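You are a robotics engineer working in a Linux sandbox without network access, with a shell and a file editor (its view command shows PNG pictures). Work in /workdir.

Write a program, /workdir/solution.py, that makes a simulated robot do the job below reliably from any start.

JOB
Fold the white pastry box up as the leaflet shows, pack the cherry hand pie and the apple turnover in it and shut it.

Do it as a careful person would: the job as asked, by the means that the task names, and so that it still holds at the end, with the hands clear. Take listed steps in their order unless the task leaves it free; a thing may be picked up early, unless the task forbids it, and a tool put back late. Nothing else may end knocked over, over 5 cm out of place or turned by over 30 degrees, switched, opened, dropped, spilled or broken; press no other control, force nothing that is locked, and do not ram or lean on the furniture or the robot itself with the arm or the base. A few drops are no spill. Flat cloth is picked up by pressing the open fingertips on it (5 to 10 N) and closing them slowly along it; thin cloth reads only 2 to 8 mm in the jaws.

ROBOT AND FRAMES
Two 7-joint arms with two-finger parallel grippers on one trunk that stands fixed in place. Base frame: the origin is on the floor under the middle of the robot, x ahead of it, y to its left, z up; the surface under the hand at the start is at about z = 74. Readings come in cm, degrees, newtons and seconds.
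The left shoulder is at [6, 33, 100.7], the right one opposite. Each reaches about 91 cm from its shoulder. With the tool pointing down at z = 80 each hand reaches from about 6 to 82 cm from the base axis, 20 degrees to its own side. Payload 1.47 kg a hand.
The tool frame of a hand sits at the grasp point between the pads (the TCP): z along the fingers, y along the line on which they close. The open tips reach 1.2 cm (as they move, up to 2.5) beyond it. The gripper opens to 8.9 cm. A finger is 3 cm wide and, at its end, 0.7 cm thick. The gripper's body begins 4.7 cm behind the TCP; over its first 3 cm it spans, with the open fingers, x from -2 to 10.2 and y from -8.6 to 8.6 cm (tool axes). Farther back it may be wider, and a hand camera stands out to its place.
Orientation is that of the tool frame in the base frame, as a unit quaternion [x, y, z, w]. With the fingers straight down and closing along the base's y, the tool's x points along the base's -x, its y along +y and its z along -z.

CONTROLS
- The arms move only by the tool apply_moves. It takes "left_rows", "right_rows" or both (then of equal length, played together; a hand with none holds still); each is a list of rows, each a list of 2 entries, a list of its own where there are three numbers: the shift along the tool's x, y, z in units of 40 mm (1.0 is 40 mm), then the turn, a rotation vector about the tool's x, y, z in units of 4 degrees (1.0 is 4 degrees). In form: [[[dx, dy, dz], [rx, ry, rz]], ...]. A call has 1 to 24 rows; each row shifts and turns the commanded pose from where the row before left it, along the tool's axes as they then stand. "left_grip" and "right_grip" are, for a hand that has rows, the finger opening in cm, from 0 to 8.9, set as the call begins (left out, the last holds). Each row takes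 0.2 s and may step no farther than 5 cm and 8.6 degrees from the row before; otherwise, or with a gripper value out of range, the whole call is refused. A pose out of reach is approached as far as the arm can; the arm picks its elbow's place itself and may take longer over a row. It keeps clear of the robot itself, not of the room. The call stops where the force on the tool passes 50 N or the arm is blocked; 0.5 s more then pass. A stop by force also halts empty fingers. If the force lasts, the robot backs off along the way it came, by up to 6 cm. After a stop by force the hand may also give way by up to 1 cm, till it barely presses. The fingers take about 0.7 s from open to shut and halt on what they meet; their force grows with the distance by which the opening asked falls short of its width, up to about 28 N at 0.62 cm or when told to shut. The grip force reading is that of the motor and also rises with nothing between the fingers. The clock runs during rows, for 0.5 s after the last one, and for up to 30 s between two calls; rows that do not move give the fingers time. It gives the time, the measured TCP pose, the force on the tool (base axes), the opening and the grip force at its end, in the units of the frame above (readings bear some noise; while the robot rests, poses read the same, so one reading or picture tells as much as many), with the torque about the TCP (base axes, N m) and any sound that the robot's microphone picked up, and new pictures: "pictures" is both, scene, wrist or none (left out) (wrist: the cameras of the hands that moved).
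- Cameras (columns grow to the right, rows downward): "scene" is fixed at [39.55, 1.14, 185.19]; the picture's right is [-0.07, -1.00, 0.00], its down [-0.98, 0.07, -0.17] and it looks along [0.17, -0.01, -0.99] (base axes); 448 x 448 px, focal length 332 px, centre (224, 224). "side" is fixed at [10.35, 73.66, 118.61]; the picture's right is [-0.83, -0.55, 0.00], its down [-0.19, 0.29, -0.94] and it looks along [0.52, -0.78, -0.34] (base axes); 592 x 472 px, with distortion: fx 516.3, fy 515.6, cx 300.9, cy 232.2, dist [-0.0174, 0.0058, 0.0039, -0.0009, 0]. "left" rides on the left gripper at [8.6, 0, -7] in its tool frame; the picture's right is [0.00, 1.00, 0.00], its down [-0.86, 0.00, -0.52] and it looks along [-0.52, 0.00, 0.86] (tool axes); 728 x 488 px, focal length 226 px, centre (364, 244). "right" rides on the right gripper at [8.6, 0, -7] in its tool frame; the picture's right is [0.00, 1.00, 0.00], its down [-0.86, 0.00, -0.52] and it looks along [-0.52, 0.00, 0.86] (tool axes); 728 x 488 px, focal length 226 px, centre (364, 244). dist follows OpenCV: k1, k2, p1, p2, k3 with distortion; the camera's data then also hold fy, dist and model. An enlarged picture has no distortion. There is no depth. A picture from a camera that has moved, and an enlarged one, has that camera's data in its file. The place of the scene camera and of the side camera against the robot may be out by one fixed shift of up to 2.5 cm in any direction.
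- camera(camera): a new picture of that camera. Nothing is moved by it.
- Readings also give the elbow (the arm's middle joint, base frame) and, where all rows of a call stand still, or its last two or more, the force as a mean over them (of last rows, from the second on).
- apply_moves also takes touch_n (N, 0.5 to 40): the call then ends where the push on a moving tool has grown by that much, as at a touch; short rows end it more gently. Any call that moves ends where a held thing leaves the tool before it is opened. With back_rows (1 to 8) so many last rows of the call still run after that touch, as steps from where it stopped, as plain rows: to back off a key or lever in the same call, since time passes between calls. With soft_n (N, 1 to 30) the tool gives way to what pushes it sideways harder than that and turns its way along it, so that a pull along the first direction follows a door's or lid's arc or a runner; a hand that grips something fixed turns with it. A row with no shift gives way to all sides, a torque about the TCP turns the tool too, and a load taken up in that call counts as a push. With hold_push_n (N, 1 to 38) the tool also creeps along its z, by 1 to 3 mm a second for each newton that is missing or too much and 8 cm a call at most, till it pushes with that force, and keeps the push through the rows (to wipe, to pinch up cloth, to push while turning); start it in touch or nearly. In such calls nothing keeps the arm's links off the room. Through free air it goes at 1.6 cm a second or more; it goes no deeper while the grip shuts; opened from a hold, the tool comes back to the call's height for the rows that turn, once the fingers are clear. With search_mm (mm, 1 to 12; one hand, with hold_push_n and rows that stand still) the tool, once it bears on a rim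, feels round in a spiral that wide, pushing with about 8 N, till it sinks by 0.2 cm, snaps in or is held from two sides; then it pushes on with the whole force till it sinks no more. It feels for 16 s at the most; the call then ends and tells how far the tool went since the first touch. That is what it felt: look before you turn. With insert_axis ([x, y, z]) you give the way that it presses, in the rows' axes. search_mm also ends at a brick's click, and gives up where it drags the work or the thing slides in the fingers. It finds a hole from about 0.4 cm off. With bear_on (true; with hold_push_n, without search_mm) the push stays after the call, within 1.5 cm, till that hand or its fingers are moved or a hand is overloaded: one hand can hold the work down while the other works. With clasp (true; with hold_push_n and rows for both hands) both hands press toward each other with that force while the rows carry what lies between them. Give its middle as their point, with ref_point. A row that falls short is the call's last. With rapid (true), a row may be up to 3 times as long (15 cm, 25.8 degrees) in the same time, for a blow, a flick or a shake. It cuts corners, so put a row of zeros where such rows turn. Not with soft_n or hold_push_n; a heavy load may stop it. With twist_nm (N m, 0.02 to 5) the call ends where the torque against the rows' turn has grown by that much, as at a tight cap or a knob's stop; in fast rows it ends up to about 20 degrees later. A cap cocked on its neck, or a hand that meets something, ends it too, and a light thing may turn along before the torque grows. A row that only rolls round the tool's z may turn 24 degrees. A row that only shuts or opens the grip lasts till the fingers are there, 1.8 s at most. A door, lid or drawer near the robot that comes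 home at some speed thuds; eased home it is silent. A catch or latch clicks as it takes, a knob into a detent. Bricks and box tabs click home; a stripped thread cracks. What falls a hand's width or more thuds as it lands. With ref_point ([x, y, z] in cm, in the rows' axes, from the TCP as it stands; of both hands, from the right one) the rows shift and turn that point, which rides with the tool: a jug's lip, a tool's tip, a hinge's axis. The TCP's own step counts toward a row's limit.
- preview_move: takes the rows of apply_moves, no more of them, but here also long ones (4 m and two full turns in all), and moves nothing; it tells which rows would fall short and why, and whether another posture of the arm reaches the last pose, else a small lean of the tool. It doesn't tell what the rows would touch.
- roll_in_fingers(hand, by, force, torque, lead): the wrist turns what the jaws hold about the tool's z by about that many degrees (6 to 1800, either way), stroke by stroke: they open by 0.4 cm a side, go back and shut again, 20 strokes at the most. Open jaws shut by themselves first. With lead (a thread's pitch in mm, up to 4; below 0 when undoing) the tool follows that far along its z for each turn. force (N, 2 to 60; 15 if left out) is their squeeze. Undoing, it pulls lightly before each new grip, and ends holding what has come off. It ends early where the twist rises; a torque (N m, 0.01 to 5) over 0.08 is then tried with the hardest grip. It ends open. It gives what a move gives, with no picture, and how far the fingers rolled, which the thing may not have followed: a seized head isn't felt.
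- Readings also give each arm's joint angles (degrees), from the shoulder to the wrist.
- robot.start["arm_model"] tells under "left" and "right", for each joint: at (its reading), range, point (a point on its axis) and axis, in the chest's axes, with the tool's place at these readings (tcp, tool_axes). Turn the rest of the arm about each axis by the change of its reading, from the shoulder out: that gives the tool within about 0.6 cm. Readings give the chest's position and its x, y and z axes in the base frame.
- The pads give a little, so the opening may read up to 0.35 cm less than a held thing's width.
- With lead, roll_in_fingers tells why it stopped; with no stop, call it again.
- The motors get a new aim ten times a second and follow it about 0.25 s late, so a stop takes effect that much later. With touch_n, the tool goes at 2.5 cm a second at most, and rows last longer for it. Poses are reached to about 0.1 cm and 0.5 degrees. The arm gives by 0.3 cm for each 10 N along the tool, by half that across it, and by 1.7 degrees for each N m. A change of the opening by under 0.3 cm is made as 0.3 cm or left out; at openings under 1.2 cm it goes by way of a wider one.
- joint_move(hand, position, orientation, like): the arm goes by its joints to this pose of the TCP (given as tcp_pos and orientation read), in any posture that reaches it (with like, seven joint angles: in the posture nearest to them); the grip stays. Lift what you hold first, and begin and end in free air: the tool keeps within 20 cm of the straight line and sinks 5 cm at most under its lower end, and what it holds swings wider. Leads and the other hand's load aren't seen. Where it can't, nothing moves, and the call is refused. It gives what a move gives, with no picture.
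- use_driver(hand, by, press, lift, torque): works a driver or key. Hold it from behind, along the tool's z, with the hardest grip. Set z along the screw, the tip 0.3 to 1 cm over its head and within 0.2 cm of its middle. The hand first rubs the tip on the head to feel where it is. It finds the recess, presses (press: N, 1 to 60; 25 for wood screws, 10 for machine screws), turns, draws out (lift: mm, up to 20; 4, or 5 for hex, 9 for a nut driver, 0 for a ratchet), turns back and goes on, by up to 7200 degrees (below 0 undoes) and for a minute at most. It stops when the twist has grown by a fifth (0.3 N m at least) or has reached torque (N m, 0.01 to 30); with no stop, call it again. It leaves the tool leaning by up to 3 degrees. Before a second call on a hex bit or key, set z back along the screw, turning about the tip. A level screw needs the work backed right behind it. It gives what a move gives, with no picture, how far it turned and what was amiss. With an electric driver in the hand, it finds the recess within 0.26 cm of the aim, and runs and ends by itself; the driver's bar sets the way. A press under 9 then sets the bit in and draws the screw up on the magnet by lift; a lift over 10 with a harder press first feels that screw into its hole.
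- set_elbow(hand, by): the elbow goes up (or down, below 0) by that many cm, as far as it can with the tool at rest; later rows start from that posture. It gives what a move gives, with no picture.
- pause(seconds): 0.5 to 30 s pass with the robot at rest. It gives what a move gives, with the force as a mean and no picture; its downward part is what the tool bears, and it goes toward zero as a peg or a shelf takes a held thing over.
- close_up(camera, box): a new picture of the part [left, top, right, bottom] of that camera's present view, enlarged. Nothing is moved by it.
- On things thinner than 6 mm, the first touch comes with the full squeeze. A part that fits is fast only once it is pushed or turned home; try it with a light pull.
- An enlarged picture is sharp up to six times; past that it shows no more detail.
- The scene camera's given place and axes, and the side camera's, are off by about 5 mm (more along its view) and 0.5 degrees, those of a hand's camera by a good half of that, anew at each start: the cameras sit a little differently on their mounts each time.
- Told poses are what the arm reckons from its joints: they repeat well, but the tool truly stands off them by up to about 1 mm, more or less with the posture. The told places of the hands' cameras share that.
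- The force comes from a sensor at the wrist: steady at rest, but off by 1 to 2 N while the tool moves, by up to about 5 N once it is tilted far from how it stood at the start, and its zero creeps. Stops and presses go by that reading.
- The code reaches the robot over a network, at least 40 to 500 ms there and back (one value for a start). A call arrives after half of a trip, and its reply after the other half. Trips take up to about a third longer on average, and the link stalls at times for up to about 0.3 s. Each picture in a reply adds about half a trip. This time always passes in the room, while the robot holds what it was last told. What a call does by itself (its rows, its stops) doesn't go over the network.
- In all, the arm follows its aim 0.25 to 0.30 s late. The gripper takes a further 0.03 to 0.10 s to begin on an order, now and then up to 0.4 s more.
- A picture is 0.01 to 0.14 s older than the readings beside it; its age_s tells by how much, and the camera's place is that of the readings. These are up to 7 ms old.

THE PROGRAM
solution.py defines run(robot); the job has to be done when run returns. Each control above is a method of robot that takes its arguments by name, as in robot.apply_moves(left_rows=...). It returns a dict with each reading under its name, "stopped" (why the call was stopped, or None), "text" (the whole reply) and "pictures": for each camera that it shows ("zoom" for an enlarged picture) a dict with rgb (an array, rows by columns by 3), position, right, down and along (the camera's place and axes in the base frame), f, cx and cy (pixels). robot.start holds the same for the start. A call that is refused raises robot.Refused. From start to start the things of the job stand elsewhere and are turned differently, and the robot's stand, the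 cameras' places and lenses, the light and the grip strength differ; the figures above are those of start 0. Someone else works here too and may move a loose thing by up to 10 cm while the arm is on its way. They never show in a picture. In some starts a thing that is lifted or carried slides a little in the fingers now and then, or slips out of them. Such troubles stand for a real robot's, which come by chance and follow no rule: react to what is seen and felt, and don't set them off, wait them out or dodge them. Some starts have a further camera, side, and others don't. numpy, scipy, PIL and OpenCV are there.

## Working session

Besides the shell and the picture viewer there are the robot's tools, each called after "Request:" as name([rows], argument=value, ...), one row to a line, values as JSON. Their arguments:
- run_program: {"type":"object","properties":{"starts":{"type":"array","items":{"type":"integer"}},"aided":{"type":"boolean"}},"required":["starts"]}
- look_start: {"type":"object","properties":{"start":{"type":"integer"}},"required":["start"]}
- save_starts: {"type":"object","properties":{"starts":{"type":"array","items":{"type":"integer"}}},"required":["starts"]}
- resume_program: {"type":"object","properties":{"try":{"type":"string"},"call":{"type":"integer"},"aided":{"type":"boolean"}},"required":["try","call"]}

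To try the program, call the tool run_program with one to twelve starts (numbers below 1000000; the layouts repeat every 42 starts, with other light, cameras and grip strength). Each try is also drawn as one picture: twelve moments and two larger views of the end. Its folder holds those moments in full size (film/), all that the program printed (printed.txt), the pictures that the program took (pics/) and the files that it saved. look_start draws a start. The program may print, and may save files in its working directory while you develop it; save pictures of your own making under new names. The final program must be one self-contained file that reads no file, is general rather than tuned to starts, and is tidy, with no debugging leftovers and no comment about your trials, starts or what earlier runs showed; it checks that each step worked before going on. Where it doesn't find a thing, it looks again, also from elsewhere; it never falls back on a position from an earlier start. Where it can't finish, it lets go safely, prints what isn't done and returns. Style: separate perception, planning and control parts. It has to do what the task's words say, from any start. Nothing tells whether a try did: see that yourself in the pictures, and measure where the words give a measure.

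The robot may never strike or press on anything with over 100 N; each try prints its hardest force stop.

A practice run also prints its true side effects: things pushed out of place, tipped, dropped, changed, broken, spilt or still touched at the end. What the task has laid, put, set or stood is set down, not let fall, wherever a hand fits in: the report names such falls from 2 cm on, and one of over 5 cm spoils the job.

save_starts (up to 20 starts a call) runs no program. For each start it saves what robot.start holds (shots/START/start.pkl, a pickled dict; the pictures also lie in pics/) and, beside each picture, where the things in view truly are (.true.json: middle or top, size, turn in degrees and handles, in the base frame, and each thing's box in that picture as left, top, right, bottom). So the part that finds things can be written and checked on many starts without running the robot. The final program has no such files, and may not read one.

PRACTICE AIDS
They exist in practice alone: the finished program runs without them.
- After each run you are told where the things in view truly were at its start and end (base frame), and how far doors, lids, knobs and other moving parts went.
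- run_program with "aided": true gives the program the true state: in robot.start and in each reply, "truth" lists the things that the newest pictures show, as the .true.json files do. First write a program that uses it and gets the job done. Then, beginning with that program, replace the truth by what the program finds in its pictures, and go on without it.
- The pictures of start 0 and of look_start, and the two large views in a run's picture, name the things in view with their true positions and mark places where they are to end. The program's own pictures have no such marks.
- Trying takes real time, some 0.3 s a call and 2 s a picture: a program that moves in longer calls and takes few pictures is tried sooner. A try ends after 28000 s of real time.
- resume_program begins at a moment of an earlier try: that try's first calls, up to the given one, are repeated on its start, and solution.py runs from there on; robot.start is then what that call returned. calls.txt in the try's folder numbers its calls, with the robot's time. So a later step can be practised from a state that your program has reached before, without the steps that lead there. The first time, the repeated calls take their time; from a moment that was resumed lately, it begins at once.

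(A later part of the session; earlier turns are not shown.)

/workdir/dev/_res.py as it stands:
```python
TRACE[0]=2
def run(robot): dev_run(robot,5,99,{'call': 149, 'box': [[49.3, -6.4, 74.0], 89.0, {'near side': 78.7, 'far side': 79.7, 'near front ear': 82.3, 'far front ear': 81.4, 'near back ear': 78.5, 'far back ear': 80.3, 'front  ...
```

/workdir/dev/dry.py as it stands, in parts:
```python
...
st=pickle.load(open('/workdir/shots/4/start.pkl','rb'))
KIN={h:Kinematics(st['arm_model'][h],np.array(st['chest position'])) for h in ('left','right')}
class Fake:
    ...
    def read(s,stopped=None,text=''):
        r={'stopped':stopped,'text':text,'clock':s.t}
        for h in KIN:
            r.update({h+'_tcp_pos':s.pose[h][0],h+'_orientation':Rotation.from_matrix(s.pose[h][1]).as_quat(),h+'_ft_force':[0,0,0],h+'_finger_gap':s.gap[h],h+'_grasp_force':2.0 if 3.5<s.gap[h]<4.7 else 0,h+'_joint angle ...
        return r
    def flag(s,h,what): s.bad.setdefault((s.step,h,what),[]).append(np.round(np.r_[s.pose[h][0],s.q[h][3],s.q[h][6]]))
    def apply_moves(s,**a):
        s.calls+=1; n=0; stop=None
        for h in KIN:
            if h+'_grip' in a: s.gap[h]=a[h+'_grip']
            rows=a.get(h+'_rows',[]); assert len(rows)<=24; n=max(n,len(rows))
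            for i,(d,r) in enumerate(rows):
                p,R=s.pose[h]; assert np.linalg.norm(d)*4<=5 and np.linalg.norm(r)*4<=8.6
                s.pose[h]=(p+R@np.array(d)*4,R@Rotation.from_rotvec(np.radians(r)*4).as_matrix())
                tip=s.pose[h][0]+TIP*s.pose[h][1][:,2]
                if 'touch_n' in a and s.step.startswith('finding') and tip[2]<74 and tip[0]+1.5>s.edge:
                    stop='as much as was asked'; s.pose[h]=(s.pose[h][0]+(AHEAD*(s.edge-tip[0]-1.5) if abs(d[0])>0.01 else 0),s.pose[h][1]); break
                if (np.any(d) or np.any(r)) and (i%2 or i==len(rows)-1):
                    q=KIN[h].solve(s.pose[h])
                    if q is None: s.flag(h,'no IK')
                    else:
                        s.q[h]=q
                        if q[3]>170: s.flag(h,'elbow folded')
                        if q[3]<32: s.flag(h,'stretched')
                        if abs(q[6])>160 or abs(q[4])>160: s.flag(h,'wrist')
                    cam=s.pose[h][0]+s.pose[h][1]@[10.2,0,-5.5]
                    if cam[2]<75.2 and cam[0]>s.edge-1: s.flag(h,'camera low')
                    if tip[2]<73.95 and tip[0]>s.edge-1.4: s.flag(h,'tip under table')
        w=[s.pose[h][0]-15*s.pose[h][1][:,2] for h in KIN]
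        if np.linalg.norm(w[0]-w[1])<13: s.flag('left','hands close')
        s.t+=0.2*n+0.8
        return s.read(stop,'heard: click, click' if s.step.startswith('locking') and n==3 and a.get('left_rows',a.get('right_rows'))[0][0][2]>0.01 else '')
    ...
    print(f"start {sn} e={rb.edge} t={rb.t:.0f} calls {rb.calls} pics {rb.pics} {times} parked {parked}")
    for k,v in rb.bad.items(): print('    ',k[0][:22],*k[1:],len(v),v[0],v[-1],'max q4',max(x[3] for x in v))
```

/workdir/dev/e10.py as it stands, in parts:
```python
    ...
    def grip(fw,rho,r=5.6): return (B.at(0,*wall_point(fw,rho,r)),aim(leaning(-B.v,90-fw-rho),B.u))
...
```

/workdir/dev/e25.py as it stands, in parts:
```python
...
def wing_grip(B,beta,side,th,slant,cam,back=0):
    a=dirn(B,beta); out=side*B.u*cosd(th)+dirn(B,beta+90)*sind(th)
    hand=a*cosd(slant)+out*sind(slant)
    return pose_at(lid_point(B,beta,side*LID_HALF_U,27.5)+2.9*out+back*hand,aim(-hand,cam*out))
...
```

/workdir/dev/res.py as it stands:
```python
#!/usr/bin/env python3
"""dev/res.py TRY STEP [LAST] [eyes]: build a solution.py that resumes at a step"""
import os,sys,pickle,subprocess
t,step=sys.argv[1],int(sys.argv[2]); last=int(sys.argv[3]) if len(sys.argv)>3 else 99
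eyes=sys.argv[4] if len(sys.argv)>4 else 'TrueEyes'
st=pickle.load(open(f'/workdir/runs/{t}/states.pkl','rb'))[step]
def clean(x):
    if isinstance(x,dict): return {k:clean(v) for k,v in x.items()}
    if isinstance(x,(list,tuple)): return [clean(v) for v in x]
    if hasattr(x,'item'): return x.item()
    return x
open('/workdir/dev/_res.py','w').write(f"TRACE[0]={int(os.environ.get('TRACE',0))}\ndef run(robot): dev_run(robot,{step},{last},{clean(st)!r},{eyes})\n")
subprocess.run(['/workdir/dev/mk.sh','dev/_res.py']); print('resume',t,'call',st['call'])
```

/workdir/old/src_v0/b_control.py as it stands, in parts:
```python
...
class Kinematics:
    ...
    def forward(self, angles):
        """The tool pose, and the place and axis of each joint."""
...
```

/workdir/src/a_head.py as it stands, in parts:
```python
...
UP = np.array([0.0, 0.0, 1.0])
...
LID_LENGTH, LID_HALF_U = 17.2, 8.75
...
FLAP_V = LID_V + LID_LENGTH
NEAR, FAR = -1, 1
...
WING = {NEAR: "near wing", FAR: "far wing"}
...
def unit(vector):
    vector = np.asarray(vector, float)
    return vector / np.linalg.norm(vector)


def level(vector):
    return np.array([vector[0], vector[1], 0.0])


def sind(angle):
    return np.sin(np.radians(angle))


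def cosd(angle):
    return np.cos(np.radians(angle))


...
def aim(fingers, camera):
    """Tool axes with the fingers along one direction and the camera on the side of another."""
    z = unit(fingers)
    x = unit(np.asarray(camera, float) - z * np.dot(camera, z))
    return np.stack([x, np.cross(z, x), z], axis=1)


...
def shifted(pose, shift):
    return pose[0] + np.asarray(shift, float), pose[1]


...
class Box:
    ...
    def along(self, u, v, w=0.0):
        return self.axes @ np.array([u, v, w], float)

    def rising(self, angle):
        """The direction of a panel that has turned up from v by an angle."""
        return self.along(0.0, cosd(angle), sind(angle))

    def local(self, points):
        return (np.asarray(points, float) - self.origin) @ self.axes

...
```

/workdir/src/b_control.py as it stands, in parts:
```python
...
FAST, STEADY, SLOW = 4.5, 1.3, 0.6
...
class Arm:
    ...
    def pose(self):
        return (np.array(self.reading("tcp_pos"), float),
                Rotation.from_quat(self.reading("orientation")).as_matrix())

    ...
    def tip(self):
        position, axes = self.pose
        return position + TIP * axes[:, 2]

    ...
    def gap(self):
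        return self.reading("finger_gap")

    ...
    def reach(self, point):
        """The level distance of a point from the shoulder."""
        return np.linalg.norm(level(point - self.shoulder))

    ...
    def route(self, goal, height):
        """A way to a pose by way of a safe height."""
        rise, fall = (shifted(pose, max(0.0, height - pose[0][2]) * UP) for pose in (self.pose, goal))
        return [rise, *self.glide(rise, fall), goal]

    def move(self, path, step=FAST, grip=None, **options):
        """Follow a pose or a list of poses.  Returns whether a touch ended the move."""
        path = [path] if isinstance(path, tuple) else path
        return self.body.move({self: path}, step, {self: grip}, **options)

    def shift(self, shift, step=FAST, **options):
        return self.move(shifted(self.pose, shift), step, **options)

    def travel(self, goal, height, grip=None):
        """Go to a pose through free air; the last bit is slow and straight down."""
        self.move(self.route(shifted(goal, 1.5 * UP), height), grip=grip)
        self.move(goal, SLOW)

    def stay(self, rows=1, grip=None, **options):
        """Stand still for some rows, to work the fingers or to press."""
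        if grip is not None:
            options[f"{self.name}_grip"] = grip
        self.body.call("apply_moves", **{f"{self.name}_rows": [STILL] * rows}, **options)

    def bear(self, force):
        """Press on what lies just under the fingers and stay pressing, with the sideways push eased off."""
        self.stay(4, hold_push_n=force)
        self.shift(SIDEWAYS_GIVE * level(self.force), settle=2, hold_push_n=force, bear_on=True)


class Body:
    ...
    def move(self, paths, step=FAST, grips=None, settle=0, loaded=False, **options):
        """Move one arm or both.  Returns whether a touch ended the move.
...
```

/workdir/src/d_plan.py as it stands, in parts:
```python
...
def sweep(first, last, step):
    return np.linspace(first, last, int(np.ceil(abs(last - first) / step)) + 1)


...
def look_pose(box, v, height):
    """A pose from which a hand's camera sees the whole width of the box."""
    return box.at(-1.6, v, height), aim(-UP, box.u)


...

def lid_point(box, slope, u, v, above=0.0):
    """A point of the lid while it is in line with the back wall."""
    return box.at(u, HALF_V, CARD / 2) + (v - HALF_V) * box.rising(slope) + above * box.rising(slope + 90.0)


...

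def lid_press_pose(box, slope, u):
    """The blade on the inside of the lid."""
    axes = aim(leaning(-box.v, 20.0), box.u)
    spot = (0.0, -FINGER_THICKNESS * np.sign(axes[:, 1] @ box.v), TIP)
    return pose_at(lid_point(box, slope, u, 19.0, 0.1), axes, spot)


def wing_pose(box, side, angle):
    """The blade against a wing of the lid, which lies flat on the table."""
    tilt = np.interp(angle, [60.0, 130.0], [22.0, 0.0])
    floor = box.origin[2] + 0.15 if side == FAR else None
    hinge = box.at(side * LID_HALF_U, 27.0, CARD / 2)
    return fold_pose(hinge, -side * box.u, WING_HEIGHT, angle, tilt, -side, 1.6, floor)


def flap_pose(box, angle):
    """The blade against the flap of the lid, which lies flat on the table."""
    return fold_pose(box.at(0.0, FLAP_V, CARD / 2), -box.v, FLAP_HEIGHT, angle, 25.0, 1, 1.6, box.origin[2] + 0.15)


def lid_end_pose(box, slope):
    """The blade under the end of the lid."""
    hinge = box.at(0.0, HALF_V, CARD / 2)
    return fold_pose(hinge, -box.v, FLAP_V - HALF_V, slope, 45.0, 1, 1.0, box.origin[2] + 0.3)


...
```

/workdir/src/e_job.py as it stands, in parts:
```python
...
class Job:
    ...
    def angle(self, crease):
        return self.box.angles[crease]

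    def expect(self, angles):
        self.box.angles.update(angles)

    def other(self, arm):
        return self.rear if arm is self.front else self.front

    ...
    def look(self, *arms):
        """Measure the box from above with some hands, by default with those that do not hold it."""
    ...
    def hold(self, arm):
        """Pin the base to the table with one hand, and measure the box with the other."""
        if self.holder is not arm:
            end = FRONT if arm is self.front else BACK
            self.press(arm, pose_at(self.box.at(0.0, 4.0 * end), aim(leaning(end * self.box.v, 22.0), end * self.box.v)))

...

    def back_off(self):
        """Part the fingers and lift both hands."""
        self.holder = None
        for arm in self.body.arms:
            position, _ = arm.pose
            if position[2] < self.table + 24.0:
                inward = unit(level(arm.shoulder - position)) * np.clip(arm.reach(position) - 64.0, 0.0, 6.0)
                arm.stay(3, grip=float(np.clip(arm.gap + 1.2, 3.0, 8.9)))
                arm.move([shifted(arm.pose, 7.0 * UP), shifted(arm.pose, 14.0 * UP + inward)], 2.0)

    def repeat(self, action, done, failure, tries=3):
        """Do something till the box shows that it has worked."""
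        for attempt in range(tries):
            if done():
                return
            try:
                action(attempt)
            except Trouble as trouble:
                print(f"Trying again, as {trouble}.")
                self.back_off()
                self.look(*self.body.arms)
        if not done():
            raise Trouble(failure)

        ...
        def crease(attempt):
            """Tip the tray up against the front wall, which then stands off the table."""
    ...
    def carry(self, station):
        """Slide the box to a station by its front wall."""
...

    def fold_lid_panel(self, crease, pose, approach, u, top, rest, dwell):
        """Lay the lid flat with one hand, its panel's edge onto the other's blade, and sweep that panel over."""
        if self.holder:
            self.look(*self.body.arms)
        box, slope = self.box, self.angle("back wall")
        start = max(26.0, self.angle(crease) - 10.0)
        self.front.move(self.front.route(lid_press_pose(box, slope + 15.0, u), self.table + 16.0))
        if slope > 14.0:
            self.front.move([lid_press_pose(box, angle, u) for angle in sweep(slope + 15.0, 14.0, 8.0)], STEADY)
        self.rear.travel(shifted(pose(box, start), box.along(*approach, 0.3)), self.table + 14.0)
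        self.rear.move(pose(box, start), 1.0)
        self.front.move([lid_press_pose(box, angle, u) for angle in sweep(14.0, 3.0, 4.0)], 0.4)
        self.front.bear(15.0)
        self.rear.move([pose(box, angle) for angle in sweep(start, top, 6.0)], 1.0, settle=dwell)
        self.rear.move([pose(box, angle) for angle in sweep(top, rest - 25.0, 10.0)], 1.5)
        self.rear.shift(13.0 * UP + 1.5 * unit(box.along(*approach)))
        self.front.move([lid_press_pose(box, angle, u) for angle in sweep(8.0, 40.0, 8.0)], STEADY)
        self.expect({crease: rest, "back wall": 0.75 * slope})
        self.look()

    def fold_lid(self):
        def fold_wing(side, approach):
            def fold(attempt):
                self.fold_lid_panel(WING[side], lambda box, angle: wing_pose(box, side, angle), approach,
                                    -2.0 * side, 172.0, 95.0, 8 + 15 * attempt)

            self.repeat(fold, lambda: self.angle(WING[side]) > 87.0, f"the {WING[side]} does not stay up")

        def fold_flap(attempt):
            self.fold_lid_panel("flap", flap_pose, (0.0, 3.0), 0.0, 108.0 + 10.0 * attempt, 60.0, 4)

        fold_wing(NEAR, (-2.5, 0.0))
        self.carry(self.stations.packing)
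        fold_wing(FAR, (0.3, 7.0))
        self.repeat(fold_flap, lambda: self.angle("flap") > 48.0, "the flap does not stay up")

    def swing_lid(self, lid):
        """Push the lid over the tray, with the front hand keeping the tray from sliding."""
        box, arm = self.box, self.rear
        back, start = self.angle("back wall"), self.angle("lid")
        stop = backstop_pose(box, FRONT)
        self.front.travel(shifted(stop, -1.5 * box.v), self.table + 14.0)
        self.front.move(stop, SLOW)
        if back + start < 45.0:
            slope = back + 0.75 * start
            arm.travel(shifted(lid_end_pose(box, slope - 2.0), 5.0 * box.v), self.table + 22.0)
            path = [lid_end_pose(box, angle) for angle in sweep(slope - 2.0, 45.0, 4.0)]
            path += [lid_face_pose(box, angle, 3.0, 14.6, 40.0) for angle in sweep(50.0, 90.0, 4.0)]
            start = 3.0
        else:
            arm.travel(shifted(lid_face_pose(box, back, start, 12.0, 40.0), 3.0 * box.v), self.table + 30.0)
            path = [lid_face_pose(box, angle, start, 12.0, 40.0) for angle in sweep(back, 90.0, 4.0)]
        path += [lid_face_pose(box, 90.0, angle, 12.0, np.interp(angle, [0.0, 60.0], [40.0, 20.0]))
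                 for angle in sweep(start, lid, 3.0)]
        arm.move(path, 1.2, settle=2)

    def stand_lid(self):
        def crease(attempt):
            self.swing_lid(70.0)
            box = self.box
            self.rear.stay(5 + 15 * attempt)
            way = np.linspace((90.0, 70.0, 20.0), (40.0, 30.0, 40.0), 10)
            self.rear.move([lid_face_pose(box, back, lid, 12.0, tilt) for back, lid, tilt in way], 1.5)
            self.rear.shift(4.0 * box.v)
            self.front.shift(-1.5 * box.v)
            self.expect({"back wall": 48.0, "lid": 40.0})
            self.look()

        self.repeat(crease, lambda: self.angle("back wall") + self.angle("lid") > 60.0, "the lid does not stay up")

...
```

```bash
cd /workdir && python3 - <<'EOF'
p='src/e_job.py'; s=open(p).read()
old=s[s.index('    def fold_lid_panel(self'):s.index('    def swing_lid(self')]
new='''    def turn_panel(self, crease, grip, top, rest):
        """Pinch a panel of the raised lid and turn it about its crease; it springs back to about `rest`."""
        self.hold(self.front)
        box, arm, start = self.box, self.rear, self.angle(crease)
        first = grip(box, start)
        arm.move(arm.route(shifted(first, -7.0 * first[1][:, 2]), self.table + 18.0), grip=5.0)
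        arm.move(first, 1.5)
        arm.stay(grip=0.0)
        arm.move([grip(box, angle) for angle in sweep(start, top, 7.0)], 1.0, settle=5)
        arm.move([grip(box, angle) for angle in sweep(top, rest, 8.0)], 1.0)
        arm.stay(2, grip=3.5)
        arm.shift(-6.0 * arm.pose[1][:, 2], 2.0)
        self.expect({crease: rest})
        self.look()

    def fold_lid(self):
        def limp_wings():
            return [side for side in (NEAR, FAR) if self.angle(WING[side]) < 88.0]

        def fold_wings(attempt):
            """Lay the lid flat on the table with one hand and sweep its wings over with the other."""
            box, arm, slope = self.box, self.rear, lid_slope(self.box)
            arm.move(arm.route(look_pose(box, 30.0, 18.0), self.table + 18.0))
            self.holder = None
            self.front.move(self.front.route(lid_press_pose(box, slope + 15.0), self.table + 16.0))
            self.front.move([lid_press_pose(box, angle) for angle in sweep(slope + 15.0, 3.0, 6.0)], SLOW)
            self.front.bear(15.0)
            for side in limp_wings():
                start = max(0.0, self.angle(WING[side]) - 10.0)
                arm.travel(shifted(wing_pose(box, side, start), 2.0 * side * box.u), self.table + 12.0)
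                arm.move([wing_pose(box, side, angle) for angle in sweep(start, 172.0, 6.0)], 1.0, settle=8 + 20 * attempt)
                arm.move([wing_pose(box, side, angle) for angle in sweep(172.0, 70.0, 10.0)], 1.5)
                self.expect({WING[side]: 95.0})
            arm.shift(box.along(0.0, 2.0, 15.0))
            self.front.move([lid_press_pose(box, angle) for angle in sweep(8.0, 40.0, 8.0)], STEADY)
            self.expect({"back wall": 0.8 * self.angle("back wall")})
            self.look()

        self.repeat(lambda attempt: self.turn_panel(WING[FAR], wing_grip, 85.0, 44.0),
                    lambda: self.angle(WING[FAR]) > 28.0, "the far wing stays flat")
        self.repeat(lambda attempt: self.turn_panel("flap", flap_grip, 110.0 + 10.0 * attempt, 60.0),
                    lambda: self.angle("flap") > 48.0, "the flap does not stay up")
        self.repeat(fold_wings, lambda: not limp_wings(), "the wings do not stay up")

'''
s=s.replace(old,new)
s=s.replace('''        self.repeat(crease, lambda: self.angle("back wall") + self.angle("lid") > 60.0''','''        self.carry(self.stations.packing)
        self.repeat(crease, lambda: self.angle("back wall") + self.angle("lid") > 60.0''')
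s=s.replace("            slope = back + 0.75 * start\n","            slope = lid_slope(box)\n")
old=s[s.index('    def back_off(self):'):s.index('    def repeat(self')]
new='''    def back_off(self):
        """Part the fingers and lift the hands, the upper one first, each towards its own shoulder."""
        self.holder = None
        for arm in sorted(self.body.arms, key=lambda arm: -arm.tip[2]):
            position, _ = arm.pose
            homeward = unit(level(arm.shoulder - position)) * np.clip(arm.reach(position) - 40.0, 0.0, 8.0)
            rise = np.clip(self.table + 33.0 - position[2], 0.0, 16.0) * UP
            arm.stay(3, grip=float(np.clip(arm.gap + 1.2, 3.0, 8.9)))
            arm.move([shifted(arm.pose, 0.5 * rise), shifted(arm.pose, rise + homeward)], 2.0)

'''
s=s.replace(old,new)
open(p,'w').write(s)
p='src/d_plan.py'; s=open(p).read()
s=s.replace('''def lid_point(box''','''def lid_slope(box):
    """The slope of the line from the back wall's foot to the lid's end."""
    return box.angles["back wall"] + 0.76 * box.angles["lid"]


def lid_point(box''')
s=s.replace("def lid_press_pose(box, slope, u):","def lid_press_pose(box, slope):").replace("lid_point(box, slope, u, 19.0, 0.1)","lid_point(box, slope, 0.0, 19.0, 0.1)")
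old=s[s.index('def flap_pose(box'):s.index('def lid_end_pose(')]
new='''def wing_grip(box, angle):
    """The jaws astride the end of the far wing, with the fingers along its crease."""
    slope = lid_slope(box)
    outward = box.u * cosd(angle) + box.rising(slope + 90.0) * sind(angle)
    return lid_point(box, slope, LID_HALF_U, 30.0) + 3.2 * outward, aim(-box.rising(slope), outward)


def flap_grip(box, angle):
    """The jaws astride the flap; the hand stays steep enough to be clear of the table."""
    slope = lid_slope(box)
    return (lid_point(box, slope, 0.0, FLAP_V) + 4.0 * box.rising(slope + angle),
            aim(-box.rising(max(slope + angle, 28.0)), box.u))


'''
s=s.replace(old,new)
open(p,'w').write(s)

p='dev/dry.py'; s=open(p).read()
s=s.replace("""        for h in KIN:
            if h+'_grip' in a: s.gap[h]=a[h+'_grip']
            rows=a.get(h+'_rows',[]); assert len(rows)<=24; n=max(n,len(rows))
            for i,(d,r) in enumerate(rows):
""","""        for h in KIN:
            if h+'_grip' in a: s.gap[h]=a[h+'_grip']
            n=max(n,len(a.get(h+'_rows',[]))); assert n<=24
        for i in range(n):
            if stop: break
            if i%2==0 and i: s.clear()
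            for h in KIN:
                rows=a.get(h+'_rows',[])
                if not rows: continue
                d,r=rows[i]
""").replace("""        w=[s.pose[h][0]-15*s.pose[h][1][:,2] for h in KIN]
        if np.linalg.norm(w[0]-w[1])<13: s.flag('left','hands close')
""","""        s.clear()
""").replace("    def apply_moves(s","""    def balls(s,h):
        p,R=s.pose[h]; g=s.gap[h]/2
        L=[((0,k*g,1),1.6) for k in (-1,1)]+[((0,k*(g+0.8),-2.5),2.0) for k in (-1,1)]+[((0,k*(1.8+g*0.6),-6.7),2.8) for k in (-1,1)]+[((4,0,-7.5),3.0),((8,0,-7.5),2.8),((0,0,-11),4.0),((0,0,-16),4.0),((0,0,-21),4.5)]
        B=[(p+R@np.array(c),r) for c,r in L]
        el,wr=KIN[h].elbow_wrist(s.q[h])
        B+=[(wr+(el-wr)*k,5.0) for k in np.linspace(0,1,7)]
        return np.array([b[0] for b in B]),np.array([b[1] for b in B])
    def clear(s):
        (a,ra),(b,rb)=s.balls('left'),s.balls('right')
        d=(np.linalg.norm(a[:,None]-b[None],axis=2)-ra[:,None]-rb[None]).min()
        if d<2.0: s.bad.setdefault((s.step,'both','close'),[]).append(np.round(np.r_[JOB.box.local(JOB.front.tip),d,s.calls,JOB.box.local(JOB.rear.tip)]))
    def apply_moves(s""")
s=s.replace("'max q4',max(x[3] for x in v))","'col4 range',min(x[3] for x in v),max(x[3] for x in v))")
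open(p,'w').write(s)
EOF
sed -n '/class Kinematics/,/class Arm/p' old/src_v0/b_control.py; python3 -c "
import pickle; st=pickle.load(open('/workdir/shots/4/start.pkl','rb')); print(st['arm_model']['left'])"
```

```text
class Kinematics:
    """The joints of one arm, from the model that the robot gives."""

    def __init__(self, model, chest):
        self.zero = np.array(model["at"], float)
        self.low, self.high = np.array(model["range"], float).T
        self.points = np.array(model["point"], float) + chest
        self.axes = np.array([unit(axis) for axis in model["axis"]])
        self.tcp = np.array(model["tcp"], float) + chest
        self.tool = Rotation.from_matrix(np.array(model["tool_axes"], float).T).as_matrix()
        self.shoulder = self.points[0]

    def forward(self, angles):
        """The tool pose, and the place and axis of each joint."""
        turns = Rotation.from_rotvec(self.axes * np.radians(angles - self.zero)[:, None]).as_matrix()
        axes, shift, points, directions = np.eye(3), np.zeros(3), [], []
        for point, axis, joint in zip(self.points, self.axes, turns):
            points.append(axes @ point + shift)
            directions.append(axes @ axis)
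            shift = shift + axes @ (point - joint @ point)
            axes = axes @ joint
        return axes @ self.tcp + shift, axes @ self.tool, np.array(points), np.array(directions)

    def solve(self, pose):
        """Joint angles for a pose with the elbow straight up, or None if there are none."""
        position, axes = pose
        wrist = position - 24.7 * axes[:, 2] - self.shoulder
        bearing = np.degrees(np.arctan2(wrist[1], wrist[0]))
        camera = np.degrees(np.arctan2(axes[1, 0], axes[0, 0]))
        sense = np.sign(self.axes[0][2])
        angles = np.array([sense * bearing, 20.0, 0.0, 90.0, 0.0, 70.0, 0.0])
        trials = [np.r_[angles[:6], np.clip(s * wrap(camera - bearing), -170, 170)] for s in (1, -1)]
        angles = min(trials, key=lambda trial: np.linalg.norm(rotvec(self.forward(trial)[1], axes)))
        free = [0, 1, 3, 4, 5, 6]
        for _ in range(40):
            tcp, tool, points, directions = self.forward(angles)
            error = np.r_[(position - tcp) / 30.0, Rotation.from_matrix(axes @ tool.T).as_rotvec()]
            if np.linalg.norm(error) < 2e-3:
                return angles
            jacobian = np.vstack([np.cross(directions, tcp - points).T / 30.0, directions.T])[:, free]
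            step = np.linalg.solve(jacobian.T @ jacobian + 1e-3 * np.eye(6), jacobian.T @ error)
            angles[free] += np.degrees(step * min(1.0, 0.5 / np.abs(step).max()))
            angles = np.clip(angles, self.low + 3, self.high - 3)
        return None


class Arm:
{'at': [-31.6, -15.95, -17.18, 120.78, -4.79, 74.7, 133.17], 'range': [[-175.0, 175.0], [-116.0, 118.0], [-175.0, 175.0], [-3.0, 181.0], [-175.0, 175.0], [-95.0, 178.0], [-175.0, 175.0]], 'point': [[6.0, 33.0, 0.0], [6.0, 33.0, 0.0], [-0.86, 28.78, 28.17], [2.44, 32.63, 29.55], [25.94, 58.67, 27.86], [25.94, 58.67, 27.86], [31.12, 64.19, 18.14]], 'axis': [[0.0, 0.0, -1.0], [-0.524, 0.8517, 0.0], [0.234, 0.144, -0.9615], [-0.7425, 0.6649, -0.0812], [-0.659, -0.7034, 0.2665], [-0.7299, 0.6836, -0.0007], [0.0014, 0.0025, 1.0]], 'slides': [False, False, False, False, False, False, False], 'tcp': [31.1, 64.15, 3.16], 'tool_axes': [[-1.0, -0.0008, 0.0014], [-0.0008, 1.0, -0.0025], [-0.0014, -0.0025, -1.0]]}
```

```bash
cd /workdir && python3 - <<'EOF'
p='dev/dry.py'; s=open(p).read()
s=s.replace("el,wr=KIN[h].elbow_wrist(s.q[h])","P=KIN[h].forward(s.q[h])[2]; el,wr=P[3],P[4]")
s=s.replace("        if d<2.0:","        if d<2.0 and JOB.box and JOB.front:")
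open(p,'w').write(s)
EOF
nproc; time (for s in 4 18 9 10; do python3 dev/dry.py $s > /tmp/dry$s.txt 2>&1 & done; wait); cat /tmp/dry4.txt /tmp/dry18.txt /tmp/dry9.txt /tmp/dry10.txt
```

```text
2
start 4 e=36.5 t=696 calls 282 pics 57 [41, 13, 91, 68, 58, 73, 87, 86, 57, 28, 40, 52] parked {}
     raising the front wall both close 2 [  0. -13.   1.   1.  89.  -9.   2.   2.] [  0. -13.   1.   1.  89.  -9.   2.   2.] col4 range 1.0 1.0
     raising the back wall left wrist 3 [  32.    8.   74.  155. -161.] [  33.    6.   73.  151. -161.] col4 range 151.0 155.0
     folding the lid's wing left no IK 4 [63.  1. 82. 55. 27.] [63.  1. 77. 55. 27.] col4 range 55.0 55.0
start 18 e=27 t=686 calls 276 pics 56 [40, 12, 91, 68, 58, 74, 91, 86, 58, 27, 31, 52] parked {}
     raising the front wall both close 2 [  0. -13.   1.   1.  89.  -9.   2.   2.] [  0. -13.   1.   1.  89.  -9.   2.   2.] col4 range 1.0 1.0
     raising the back wall right no IK 1 [ 24.  13.  89. 154.  14.] [ 24.  13.  89. 154.  14.] col4 range 154.0 154.0
start 9 e=42 t=717 calls 297 pics 59 [45, 36, 91, 68, 58, 73, 85, 86, 55, 39, 29, 52] parked {'apple': (array([ 57., -18.]), array([ 68., -32.]), np.float64(5.2))}
     raising the front wall both close 2 [  0. -13.   1.   1. 103.  -9.   2.   2.] [  0. -13.   1.   1. 103.  -9.   2.   2.] col4 range 1.0 1.0
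     folding the lid's wing left no IK 4 [68. 15. 82. 54. 15.] [68. 15. 77. 54. 15.] col4 range 54.0 54.0
     folding the lid's wing left stretched 1 [66. 15. 77. 31. 14.] [66. 15. 77. 31. 14.] col4 range 31.0 31.0
start 10 e=30 t=719 calls 296 pics 59 [41, 35, 91, 68, 58, 73, 90, 86, 58, 28, 39, 52] parked {'cherr': (array([61., 32.]), array([63., 36.]), np.float64(5.4))}
     raising the front wall both close 2 [  0. -13.   1.   1. 102.  -9.   2.   2.] [  0. -13.   1.   1. 102.  -9.   2.   2.] col4 range 1.0 1.0
     folding the lid's wing left no IK 1 [56. -8. 82. 60. 36.] [56. -8. 82. 60. 36.] col4 range 60.0 60.0
     folding the lid's wing left stretched 3 [56. -8. 78. 28. 33.] [56. -8. 77. 29. 33.] col4 range 28.0 29.0
real	0m4.822s
user	0m9.086s
sys	0m0.240s
```

```bash
cd /workdir && python3 - <<'EOF'
p='src/d_plan.py'; s=open(p).read()
s=s.replace("""    tilt = np.interp(angle, [60.0, 130.0], [22.0, 0.0])
""","""    tilt = np.interp(angle, [60.0, 130.0], [22.0, 0.0]) if side == NEAR else 0.0
""")
open(p,'w').write(s)
EOF
(for s in 4 18 9 10; do python3 dev/dry.py $s > /tmp/dry$s.txt 2>&1 & done; wait); cat /tmp/dry4.txt /tmp/dry18.txt /tmp/dry9.txt /tmp/dry10.txt | grep -v "raising the front"; TRACE=2 dev/res.py 039_start4 7
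```

```text
start 4 e=36.5 t=696 calls 282 pics 57 [41, 13, 91, 68, 58, 73, 87, 86, 57, 28, 40, 52] parked {}
     raising the back wall left wrist 3 [  32.    8.   74.  155. -161.] [  33.    6.   73.  151. -161.] col4 range 151.0 155.0
start 18 e=27 t=686 calls 276 pics 56 [40, 12, 91, 68, 58, 74, 91, 86, 58, 27, 31, 52] parked {}
     raising the back wall right no IK 1 [ 24.  13.  89. 154.  14.] [ 24.  13.  89. 154.  14.] col4 range 154.0 154.0
start 9 e=42 t=717 calls 297 pics 59 [45, 36, 91, 68, 58, 73, 85, 86, 55, 39, 29, 52] parked {'apple': (array([ 57., -18.]), array([ 68., -32.]), np.float64(5.2))}
start 10 e=30 t=719 calls 296 pics 59 [41, 35, 91, 68, 58, 73, 90, 86, 58, 28, 39, 52] parked {'cherr': (array([61., 32.]), array([63., 36.]), np.float64(5.4))}
resume 039_start4 call 238
```

Request:
resume_program(try="039_start4", call=238, aided=true)

```text
start 4: the program ran to its end; ended at 928 s after 125 calls; force stops 0; side effects: none; picture: runs/040_start4/film.png
truly, at the start (base frame, cm): white pastry box middle [57.3, 5.6, 74.1], turned 1.0 degrees; cherry hand pie middle [65.4, 49.8, 75.0], turned 150.0 degrees; white pastry box inside top [57.3, 5.7, 74.2], turned 1.0 degrees; apple turnover middle [78.4, -24.9, 75.0], turned -129.0 degrees
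truly, at the end (base frame, cm): white pastry box middle [48.2, -2.0, 74.1], turned -1.0 degrees; white pastry box inside top [48.2, -1.9, 74.2], turned -1.0 degrees; apple turnover middle [44.6, -2.8, 75.2], turned -91.0 degrees; white pastry box wall top middle [48.1, -10.7, 79.5], turned to 84.3 degrees (shut 90.0, open 0.0); white pastry box front wall middle [48.1, -11.0, 76.8], turned to 89.5 degrees (shut 90.0, open 0.0); white pastry box inner wall middle [48.1, -10.4, 76.9], turned to 94.9 degrees (shut 90.0, open 0.0); white pastry box lid flap middle [48.1, -10.1, 76.9], turned to 86.9 degrees (shut 90.0, open 0.0); white pastry box left front ear middle [42.0, -10.6, 76.7], turned to 89.6 degrees (shut 90.0, open 0.0); white pastry box right front ear middle [54.2, -10.8, 76.7], turned to 89.6 degrees (shut 90.0, open 0.0); white pastry box lid middle [48.2, -1.4, 79.4], turned to 93.0 degrees (shut 90.0, open 0.0); white pastry box back wall middle [48.4, 7.1, 76.8], turned to 87.9 degrees (shut 90.0, open 0.0); white pastry box left back ear middle [42.2, 6.8, 76.7], turned to 90.0 degrees (shut 90.0, open 0.0); white pastry box right back ear middle [54.5, 6.7, 76.7], turned to 90.0 degrees (shut 90.0, open 0.0); white pastry box left lid wing middle [39.7, -1.7, 77.2], turned to 95.8 degrees (shut 90.0, open 0.0); white pastry box left side middle [39.2, -1.9, 76.8], turned to 91.0 degrees (shut 90.0, open 0.0); white pastry box right lid wing middle [56.7, -1.9, 77.2], turned to 97.7 degrees (shut 90.0, open 0.0)
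truly, parts that move: white pastry box back wall turns from 90 (shut) to 0 (open) degrees: 1.8 at the start, 1 to 90.5 on the way, 87.9 at the end; white pastry box right back ear turns from 90 (shut) to 0 (open) degrees: 80.3 at the start, 80.3 to 167 on the way, 90 at the end; white pastry box left back ear turns from 90 (shut) to 0 (open) degrees: 78.5 at the start, 78.5 to 165.7 on the way, 90 at the end; white pastry box right side turns from 90 (shut) to 0 (open) degrees: 79.7 at the start, 79.7 to 91.4 on the way, 91.4 at the end; white pastry box left side turns from 90 (shut) to 0 (open) degrees: 78.7 at the start, 78.7 to 91.4 on the way, 91 at the end; white pastry box right front ear turns from 90 (shut) to 0 (open) degrees: 81.4 at the start, 81.4 to 90.1 on the way, 89.6 at the end; white pastry box left front ear turns from 90 (shut) to 0 (open) degrees: 82.3 at the start, 82.3 to 90 on the way, 89.6 at the end; white pastry box front wall turns from 90 (shut) to 0 (open) degrees: 42.1 at the start, 27.7 to 90.6 on the way, 89.5 at the end
 [-0.3 -0.3 -0.2] gap 4.79/5.4 n=2 | (48.1,-1.9,90)  stopped in row 2 (right hand): the held thing left the tool;
   335 F tip [-3.6 -0.8  7.1] f [-0.1 -0.5 -0.6] gap 4.69/2.5 n=23 | (48.1,-1.9,90)  
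   336 F tip [-3.6 -0.7  0.3] f [-0.3 -0.1 -0.3] gap 4.69/1.7 n=7 | (48.1,-1.9,90)  
   337 F tip [-3.6 -0.7  0.3] f [-0.5 -0.3  0. ] gap 5.68/0.1 n=2 | (48.1,-1.9,90)  
   338 F tip [-3.6 -0.8 11.4] f [ 0.1 -0.4 -0.5] gap 5.68/0.1 n=5 | (48.1,-1.9,90)  
== 11 shutting the box @339
   340 R tip [-1.7 20.  30.6] f [ 0.2 -1.   0.3] gap 0.00/21.1 n=18 F tip [ -1.6 -14.   30.5] f [-0.5 -0.2 -0.2] gap 0.00/22.3 n=18 | (48.1,-1.9,90)  
[342] 867s (48.1,-1.9,90) 
   343 F tip [ -0.1 -11.9   3.5] f [-0.6 -0.4 -0.4] gap 0.00/22.7 n=14 | (48.1,-1.9,90)  
   344 F tip [ -0.  -11.8   2. ] f [-0.2 -0.4  0.2] gap 0.00/23.0 n=3 | (48.1,-1.9,90)  
   345 F tip [ -0.  -10.3   2.1] f [-0.6 -0.5 -0.2] gap 0.00/22.4 n=3 | (48.1,-1.9,90)  
   346 R tip [ 0.1 18.7 16.2] f [ 0.7 -0.9 -0.9] gap 0.00/20.5 n=18 | (48.1,-1.9,90)  
   347 R tip [ 0.  18.9 14.9] f [ 0.4 -0.9 -0.8] gap 0.00/20.4 n=3 | (48.1,-1.9,90)  
   348 R tip [-0.2  0.3 11.5] f [ 0.3 -0.8 -0.2] gap 0.00/22.4 n=24 | (48.3,-1.8,89) BW=88 LID=60 
   349 R tip [-0.2 -0.5  9.9] f [ 0.3 -0.5 -0.2] gap 0.00/21.1 n=5 | (48.3,-1.8,89) LID=66 
   350 F tip [  0.  -14.3  12.1] f [-0.1 -0.5 -0.1] gap 0.00/22.7 n=3 | (48.3,-1.8,89) NBE=94 FBE=90 
   351 F tip [-0.1 -9.3 12.8] f [-0.3  0.1  0. ] gap 0.00/22.5 n=3 | (48.3,-1.8,89)  
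   352 F tip [-0.  -9.5 10.6] f [-0.1 -0.7  0.2] gap 0.00/23.2 n=9 | (48.3,-1.8,89) BW=87 LID=70 
   353 R tip [-0.  12.5  3.7] f [ 0.1 -0.9 -0.6] gap 0.00/20.8 n=7 | (48.3,-1.8,89)  
   354 R tip [ 0.1 10.6  3.7] f [0.5 0.2 0. ] gap 0.00/20.6 n=4 | (48.2,-1.8,89) BW=89 LID=67 FL=69 
   355 F tip [ 0.  -9.7  5.9] f [-0.2 -0.3  0. ] gap 0.00/23.0 n=22 | (48.2,-1.9,89) LID=82 FL=94 
   356 F tip [  0.  -11.8   6.1] f [-0.2 -0.2 -0.4] gap 0.00/23.4 n=5 | (48.2,-2.0,89)  
   357 R tip [ 0.  16.4 11.7] f [ 0.3 -1.1 -0.7] gap 0.00/20.9 n=3 | (48.2,-2.0,89)  
   358 F tip [ -0.  -14.8  15.1] f [-0.4 -0.3 -0.2] gap 0.00/22.9 n=3 | (48.2,-2.0,89)  
   359 F tip [-0. -6. 10.] f [ 0.  -0.2 -0.1] gap 0.00/23.0 n=4 | (48.2,-2.0,89)  
   360 F tip [-0.  -6.   5.4] f [-0.1 -0.1  0.2] gap 0.00/22.0 n=16 | (48.2,-2.0,89) LID=93 FL=87 
   361 R tip [-1.6 20.  22.6] f [-0.1 -1.   0.4] gap 0.00/21.3 n=18 F tip [ -1.7 -14.1  22.5] f [-0.4 -0.3 -0.3] gap 0.00/22.5 n=18 | (48.2,-2.0,89)  
[363] 926s (48.2,-2.0,89) FBE=90
DONE
```

```bash
cd /workdir && sed -n '1,/ 335 /p' runs/040_start4/printed.txt | cut -c1-190 | sed 's/gap 0.00\/[0-9.]* //g'
```

```text
== 7 folding the lid's wings and flap @238
   239 R tip [12.  32.  11.5] f [ 0.9 -0.8 -2. ] gap 5.03/0.0 n=10 | (46.2,-25.8,90) NS=90 FS=91 NFE=90 FFE=90 NBE=94 FBE=95 FW=90 WT=86 IW=93 BW=27 
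   240 R tip [11.9 25.5  8.3] f [ 0.4 -1.  -2.5] gap 5.03/0.0 n=5 | (46.2,-25.8,90)  
   241 R tip [11.8 25.5  8.4] f [ 1.3 -1.7 -2.7] gap 0.20/24.3 n=1 | (46.2,-25.8,90)  
   242 R tip [ 9.1 24.1 11.2] f [ 1.4 -3.9 -3.5] gap 0.20/23.9 n=18 | (46.2,-25.8,90) FWG=85 
   243 R tip [11.  24.6 10.3] f [-1.3 -3.2 -3. ] gap 0.20/24.4 n=7 | (46.2,-25.7,90) FWG=44 
   244 R tip [11.  24.7 10.3] f [ 0.5 -0.9 -2.4] gap 3.47/0.1 n=2 | (46.2,-25.7,90)  
   245 R tip [11.  30.1 13. ] f [ 0.6 -0.6 -2.3] gap 3.47/0.1 n=3 | (46.2,-25.7,90)  
   246 R tip [-1.6 20.1 22.5] f [ 0.1 -0.6  0.1] n=13 | (46.2,-25.7,90)  
[247] 615s (46.2,-25.7,90) NS=90 FS=91 NFE=90 FFE=90 NBE=94 FBE=95 FW=90 WT=86 IW=93 BW=26 FWG=44
   248 R tip [-0.  37.  13.4] f [ 1.1 -0.6 -2.4] gap 5.00/0.1 n=9 | (46.2,-25.7,90)  
   249 R tip [-0.  31.  10.1] f [ 0.9 -0.6 -2.1] gap 5.00/0.1 n=5 | (46.2,-25.7,90)  
   250 R tip [-0.  31.  10.1] f [ 1.1 -1.1 -2.4] gap 0.20/23.9 n=1 | (46.2,-25.7,90) FL=4 
   251 R tip [-0.  28.4 10.6] f [-0.   0.4  1.6] gap 0.20/23.9 n=22 | (46.2,-25.7,90) FL=110 
   252 R tip [ 0.  29.6 11.2] f [2.9 2.6 2.2] gap 0.20/24.4 n=8 | (46.2,-25.7,90) LID=-2 FL=61 
   253 R tip [-0.  29.6 11.2] f [ 0.1 -0.5  0.1] gap 3.47/0.1 n=2 | (46.2,-25.7,90)  
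   254 R tip [ 0.  30.1 17. ] f [ 0.3 -0.6  0. ] gap 3.47/0.0 n=3 | (46.2,-25.7,90)  
   255 R tip [-1.7 20.  22.6] f [ 0.3 -0.4  0.3] n=3 | (46.2,-25.7,90)  
[256] 638s (46.2,-25.7,90) 
   257 R tip [-1.6 30.  15.6] f [ 0.1 -0.4  0.3] n=3 | (46.2,-25.7,90)  
   258 F tip [-0.4 17.3  5.9] f [ 0.  -0.8 -0.3] n=17 | (46.1,-25.7,90)  
   259 F tip [-0.  19.6  0.8] f [-0.3 -0.3 -0.3] n=16 | (46.1,-25.2,90) BW=23 
   260 F tip [ 0.  19.9  0.2] f [-5.1 -5.1 14.4] n=4 | (46.2,-24.9,90)  
   261 F tip [ 0.  19.9  0.2] f [-1.2 -1.8 15.8] n=3 | (46.2,-24.9,90)  
   262 R tip [-16.2  26.9  -0.6] f [ 0.1 -0.8  0.1] n=7 | (46.2,-24.9,90)  
   263 R tip [-16.2  27.   -2. ] f [ 0.2 -0.5  0. ] n=3 | (46.2,-24.9,90)  
   264 R tip [-8.3 26.9  2.5] f [-1.7 -0.5  1.2] n=24 | (46.2,-24.9,90) NW=130 
   265 R tip [-7.1 27.   0.7] f [ 0.6 -0.6  2. ] n=15 | (46.2,-24.9,90) NW=171 
   266 R tip [-11.4  27.    2.3] f [ 0.3 -0.4 -0.2] n=12 | (46.2,-24.9,90) NW=96 
   267 R tip [16.3 27.1  2.5] f [ 0.  -0.6  0. ] n=13 | (46.2,-24.9,90)  
   268 R tip [16.2 27.   1.1] f [ 0.2 -0.6  0.1] n=3 | (46.2,-24.9,90)  
   269 R tip [ 7.3 26.9  0.9] f [ 0.6 -0.6  2.1] n=24 | (46.2,-24.9,90) FWG=166 
   270 R tip [ 7.2 26.9  0.6] f [ 1.1 -0.7  2.4] n=9 | (46.2,-24.9,90) FWG=172 
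   271 R tip [11.9 27.   2.9] f [ 0.2 -0.7  0.2] n=12 | (46.2,-24.9,90) FWG=98 
   272 R tip [11.8 29.1 17.9] f [ 0.2 -0.8 -0.1] n=4 | (46.2,-24.9,90)  
   273 F tip [-0.4 17.2  6.1] f [ 0.  -0.2 -0.1] n=10 | (46.2,-25.7,90)  
   274 R tip [-1.6 20.  22.6] f [ 0.1 -0.7  0. ] n=11 F tip [ -1.5 -14.   22.7] f [ 0.1  0.1 -0.2] n=11 | (46.2,-25.7,90)  
[276] 700s (46.2,-25.7,90) FWG=98
== 8 standing the lid up @276
   277 R tip [ 0.5 47.9 30.5] f [-0.2 -0.9  0.2] n=11 | (46.2,-25.7,90)  
   278 F tip [-0.1 -8.8  7.6] f [-0.2 -0.2  0.2] gap 4.01/0.3 n=5 | (46.2,-25.7,90)  
   279 F tip [-0.  -8.8  2.5] f [0.  0.  0.1] gap 4.01/0.0 n=3 | (46.2,-25.7,90)  
   280 F tip [ 0.  -8.8  2.5] f [-0.5 -0.3  0.1] gap 0.65/28.0 n=1 | (46.1,-25.7,90)  
   281 F tip [ 2.1 15.1  2.5] f [-0.1 -0.3 -0.1] gap 0.65/27.7 n=16 | (48.2,-1.8,90)  
   282 F tip [ 2.1 15.1  2.5] f [-0.1 -0.4  0. ] gap 2.96/0.1 n=1 | (48.2,-1.8,90)  
   283 F tip [ 2.1 15.1  8.5] f [-0.4 -0.2 -0.1] gap 2.96/0.0 n=2 | (48.2,-1.8,90)  
   284 R tip [-1.6 20.1 22.5] f [ 0.2 -0.8  0.4] n=5 F tip [ -1.5 -13.9  22.7] f [-0.4  0.  -0.1] n=5 | (48.2,-1.8,90)  
[286] 721s (48.2,-1.8,90) 
   287 F tip [ -0.2 -12.    3.4] f [-0.3 -0.5  0.3] n=14 | (48.2,-1.8,90)  
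   288 F tip [  0.1 -11.7   2.1] f [-0.2 -0.5  0.2] n=3 | (48.2,-1.8,90)  
   289 F tip [ -0.1 -10.4   2.1] f [-0.3 -0.5 -0.2] n=3 | (48.2,-1.8,90)  
   290 R tip [ 0.  35.7  6.9] f [ 0.4 -1.  -1.7] n=17 | (48.2,-1.8,90)  
   291 R tip [ 0.  35.8  5.4] f [ 0.6 -0.7 -1.6] n=3 | (48.2,-1.8,90)  
   292 R tip [ 0.  21.4 15.8] f [ 0.8 -0.6 -1.5] n=24 | (48.2,-1.9,90) BW=54 LID=2 
   293 R tip [ 0.   7.9 16.4] f [ 0.3 -0.2 -0.7] n=24 | (48.2,-1.9,90) BW=90 LID=10 
   294 R tip [ 0.1 -0.8  9.3] f [ 0.4 -1.   0.1] n=22 | (48.1,-1.9,90) LID=68 
   295 R tip [ 0.1 -0.8  9.3] f [ 0.6 -1.   0.1] n=5 | (48.1,-1.9,90)  
   296 R tip [-0.1 18.3 13.8] f [ 0.4 -0.8 -1.2] n=19 | (48.1,-1.9,90) BW=45 LID=36 
   297 R tip [-0.1 22.4 13.8] f [ 0.6 -0.9 -1.4] n=1 | (48.1,-1.9,90)  
   298 F tip [ -0.  -11.8   2.1] f [-0.8 -0.5 -0.3] n=1 | (48.1,-1.9,90)  
   299 R tip [-1.6 20.  30.6] f [ 0.  -0.5  0.2] n=20 F tip [ -1.6 -14.1  30.5] f [-0.2 -0.1  0.1] n=20 | (48.1,-1.9,90)  
[301] 770s (48.1,-1.9,90) BW=45 LID=36
== 9 packing the cherry hand pie @301
   302 R tip [-2.1 39.9 35.7] f [ 0.  -0.8 -0.2] n=7 F tip [ -2.1 -36.1  35.9] f [-0.2 -0.1 -0.1] n=7 | (48.1,-1.9,90)  
   303 R tip [17.3 51.7 10.2] f [ 0.  -0.7  0.7] gap 7.21/0.1 n=9 | (48.1,-1.9,90)  
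   305 R tip [17.4 51.6  3.1] f [ 0.  -0.6  0.4] gap 7.21/0.0 n=3 | (48.1,-1.9,90)  
   306 R tip [17.3 51.7  0.1] f [-0.1 -0.8  0.4] gap 7.21/0.1 n=5 | (48.1,-1.9,90)  
   307 R tip [17.3 51.7  0.1] f [-0.2 -0.8  0.4] gap 5.81/0.1 n=2 | (48.1,-1.9,90)  
   308 R tip [17.3 51.7  0.1] f [-0.2 -0.8  0.4] gap 5.51/0.1 n=2 | (48.1,-1.9,90)  
   309 R tip [17.3 51.7  0.1] f [-0.2 -0.9  0.3] gap 5.20/0.1 n=2 | (48.1,-1.9,90)  
   310 R tip [17.3 51.7  0.1] f [-0.3 -0.9  0.4] gap 4.93/0.2 n=2 | (48.1,-1.9,90)  
   311 R tip [17.3 51.7  0.2] f [-0.1 -0.8  0.9] gap 4.59/1.7 n=2 | (48.1,-1.9,90)  
   312 R tip [17.2  9.9  1.4] f [ 0.1 -0.7 -0.1] gap 4.59/0.9 n=24 | (48.1,-1.9,90)  
   313 R tip [ 3.7 -0.7  7.4] f [ 0.1 -0.7 -0.3] gap 4.59/1.2 n=15 | (48.1,-1.9,90)  
   314 R tip [ 3.6 -0.9  0.3] f [-0.3 -1.3  0.4] gap 4.59/1.1 n=8 | (48.1,-1.9,90)  
   315 R tip [ 3.6 -0.8  0.3] f [-0.1 -1.1  0.2] gap 5.61/0.1 n=2 | (48.1,-1.9,90)  
   316 R tip [ 3.6 -0.9 11.3] f [ 0.1 -0.4  0.2] gap 5.61/0.1 n=5 | (48.1,-1.9,90)  
== 10 packing the apple turnover @317
   318 R tip [-1.9 39.9 35.8] f [ 0.1 -1.1  0.4] gap 5.61/0.1 n=18 F tip [ -2.1 -36.1  35.7] f [-0.2 -0.8  0.1] n=18 | (48.1,-1.9,90)  
   319 F tip [ 26.9 -23.2  13.2] f [ 0.1 -0.3  0.5] gap 2.99/0.1 n=12 | (48.1,-1.9,90)  
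   321 F tip [ 35.  -22.5   4. ] f [-0.4 -0.4 -0.4] gap 2.99/0.1 n=3 | (48.1,-1.9,90)  
   322 F tip [ 35.1 -22.4   1.2] f [-0.1 -0.5 -0.2] gap 2.99/0.0 n=5 | (48.1,-1.9,90)  
   323 F tip [ 25.7 -23.5   1.4] f [-0.2 -0.5  0.5] gap 2.99/0.2 n=10 | (48.1,-1.9,90)  
   324 F tip [ 27.3 -23.3   1.9] f [-0.4 -0.7  0.2] gap 2.99/0.0 n=1 | (48.1,-1.9,90)  
   325 F tip [ 27.2 -23.3   5.9] f [-0.2 -0.4 -0.2] gap 2.99/0.1 n=1 | (48.1,-1.9,90)  
   326 F tip [ 22.4 -23.8  10.2] f [-0.   0.1 -0.3] gap 7.21/0.0 n=19 | (48.1,-1.9,90)  
   328 F tip [ 22.2 -23.7   3.1] f [-0.3 -0.3  0. ] gap 7.21/0.2 n=3 | (48.1,-1.9,90)  
   329 F tip [ 22.1 -23.5   0.2] f [-0.5 -0.1 -0.1] gap 7.21/0.2 n=5 | (48.1,-1.9,90)  
   330 F tip [ 22.1 -23.6   0.2] f [-0.4 -0.1  0. ] gap 5.81/0.1 n=2 | (48.1,-1.9,90)  
   331 F tip [ 22.1 -23.6   0.2] f [-0.4 -0.1  0. ] gap 5.51/0.0 n=2 | (48.1,-1.9,90)  
   332 F tip [ 22.1 -23.6   0.2] f [-0.3 -0.2  0. ] gap 5.20/0.0 n=2 | (48.1,-1.9,90)  
   333 F tip [ 22.1 -23.6   0.2] f [-0.4 -0.1  0.6] gap 4.76/1.4 n=2 | (48.1,-1.9,90)  
   334 F tip [ 22.1 -23.6   0.1] f [-0.3 -0.3 -0.2] gap 4.79/5.4 n=2 | (48.1,-1.9,90)  stopped in row 2 (right hand): the held thing left the tool;
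   335 F tip [-3.6 -0.8  7.1] f [-0.1 -0.5 -0.6] gap 4.69/2.5 n=23 | (48.1,-1.9,90)  
```

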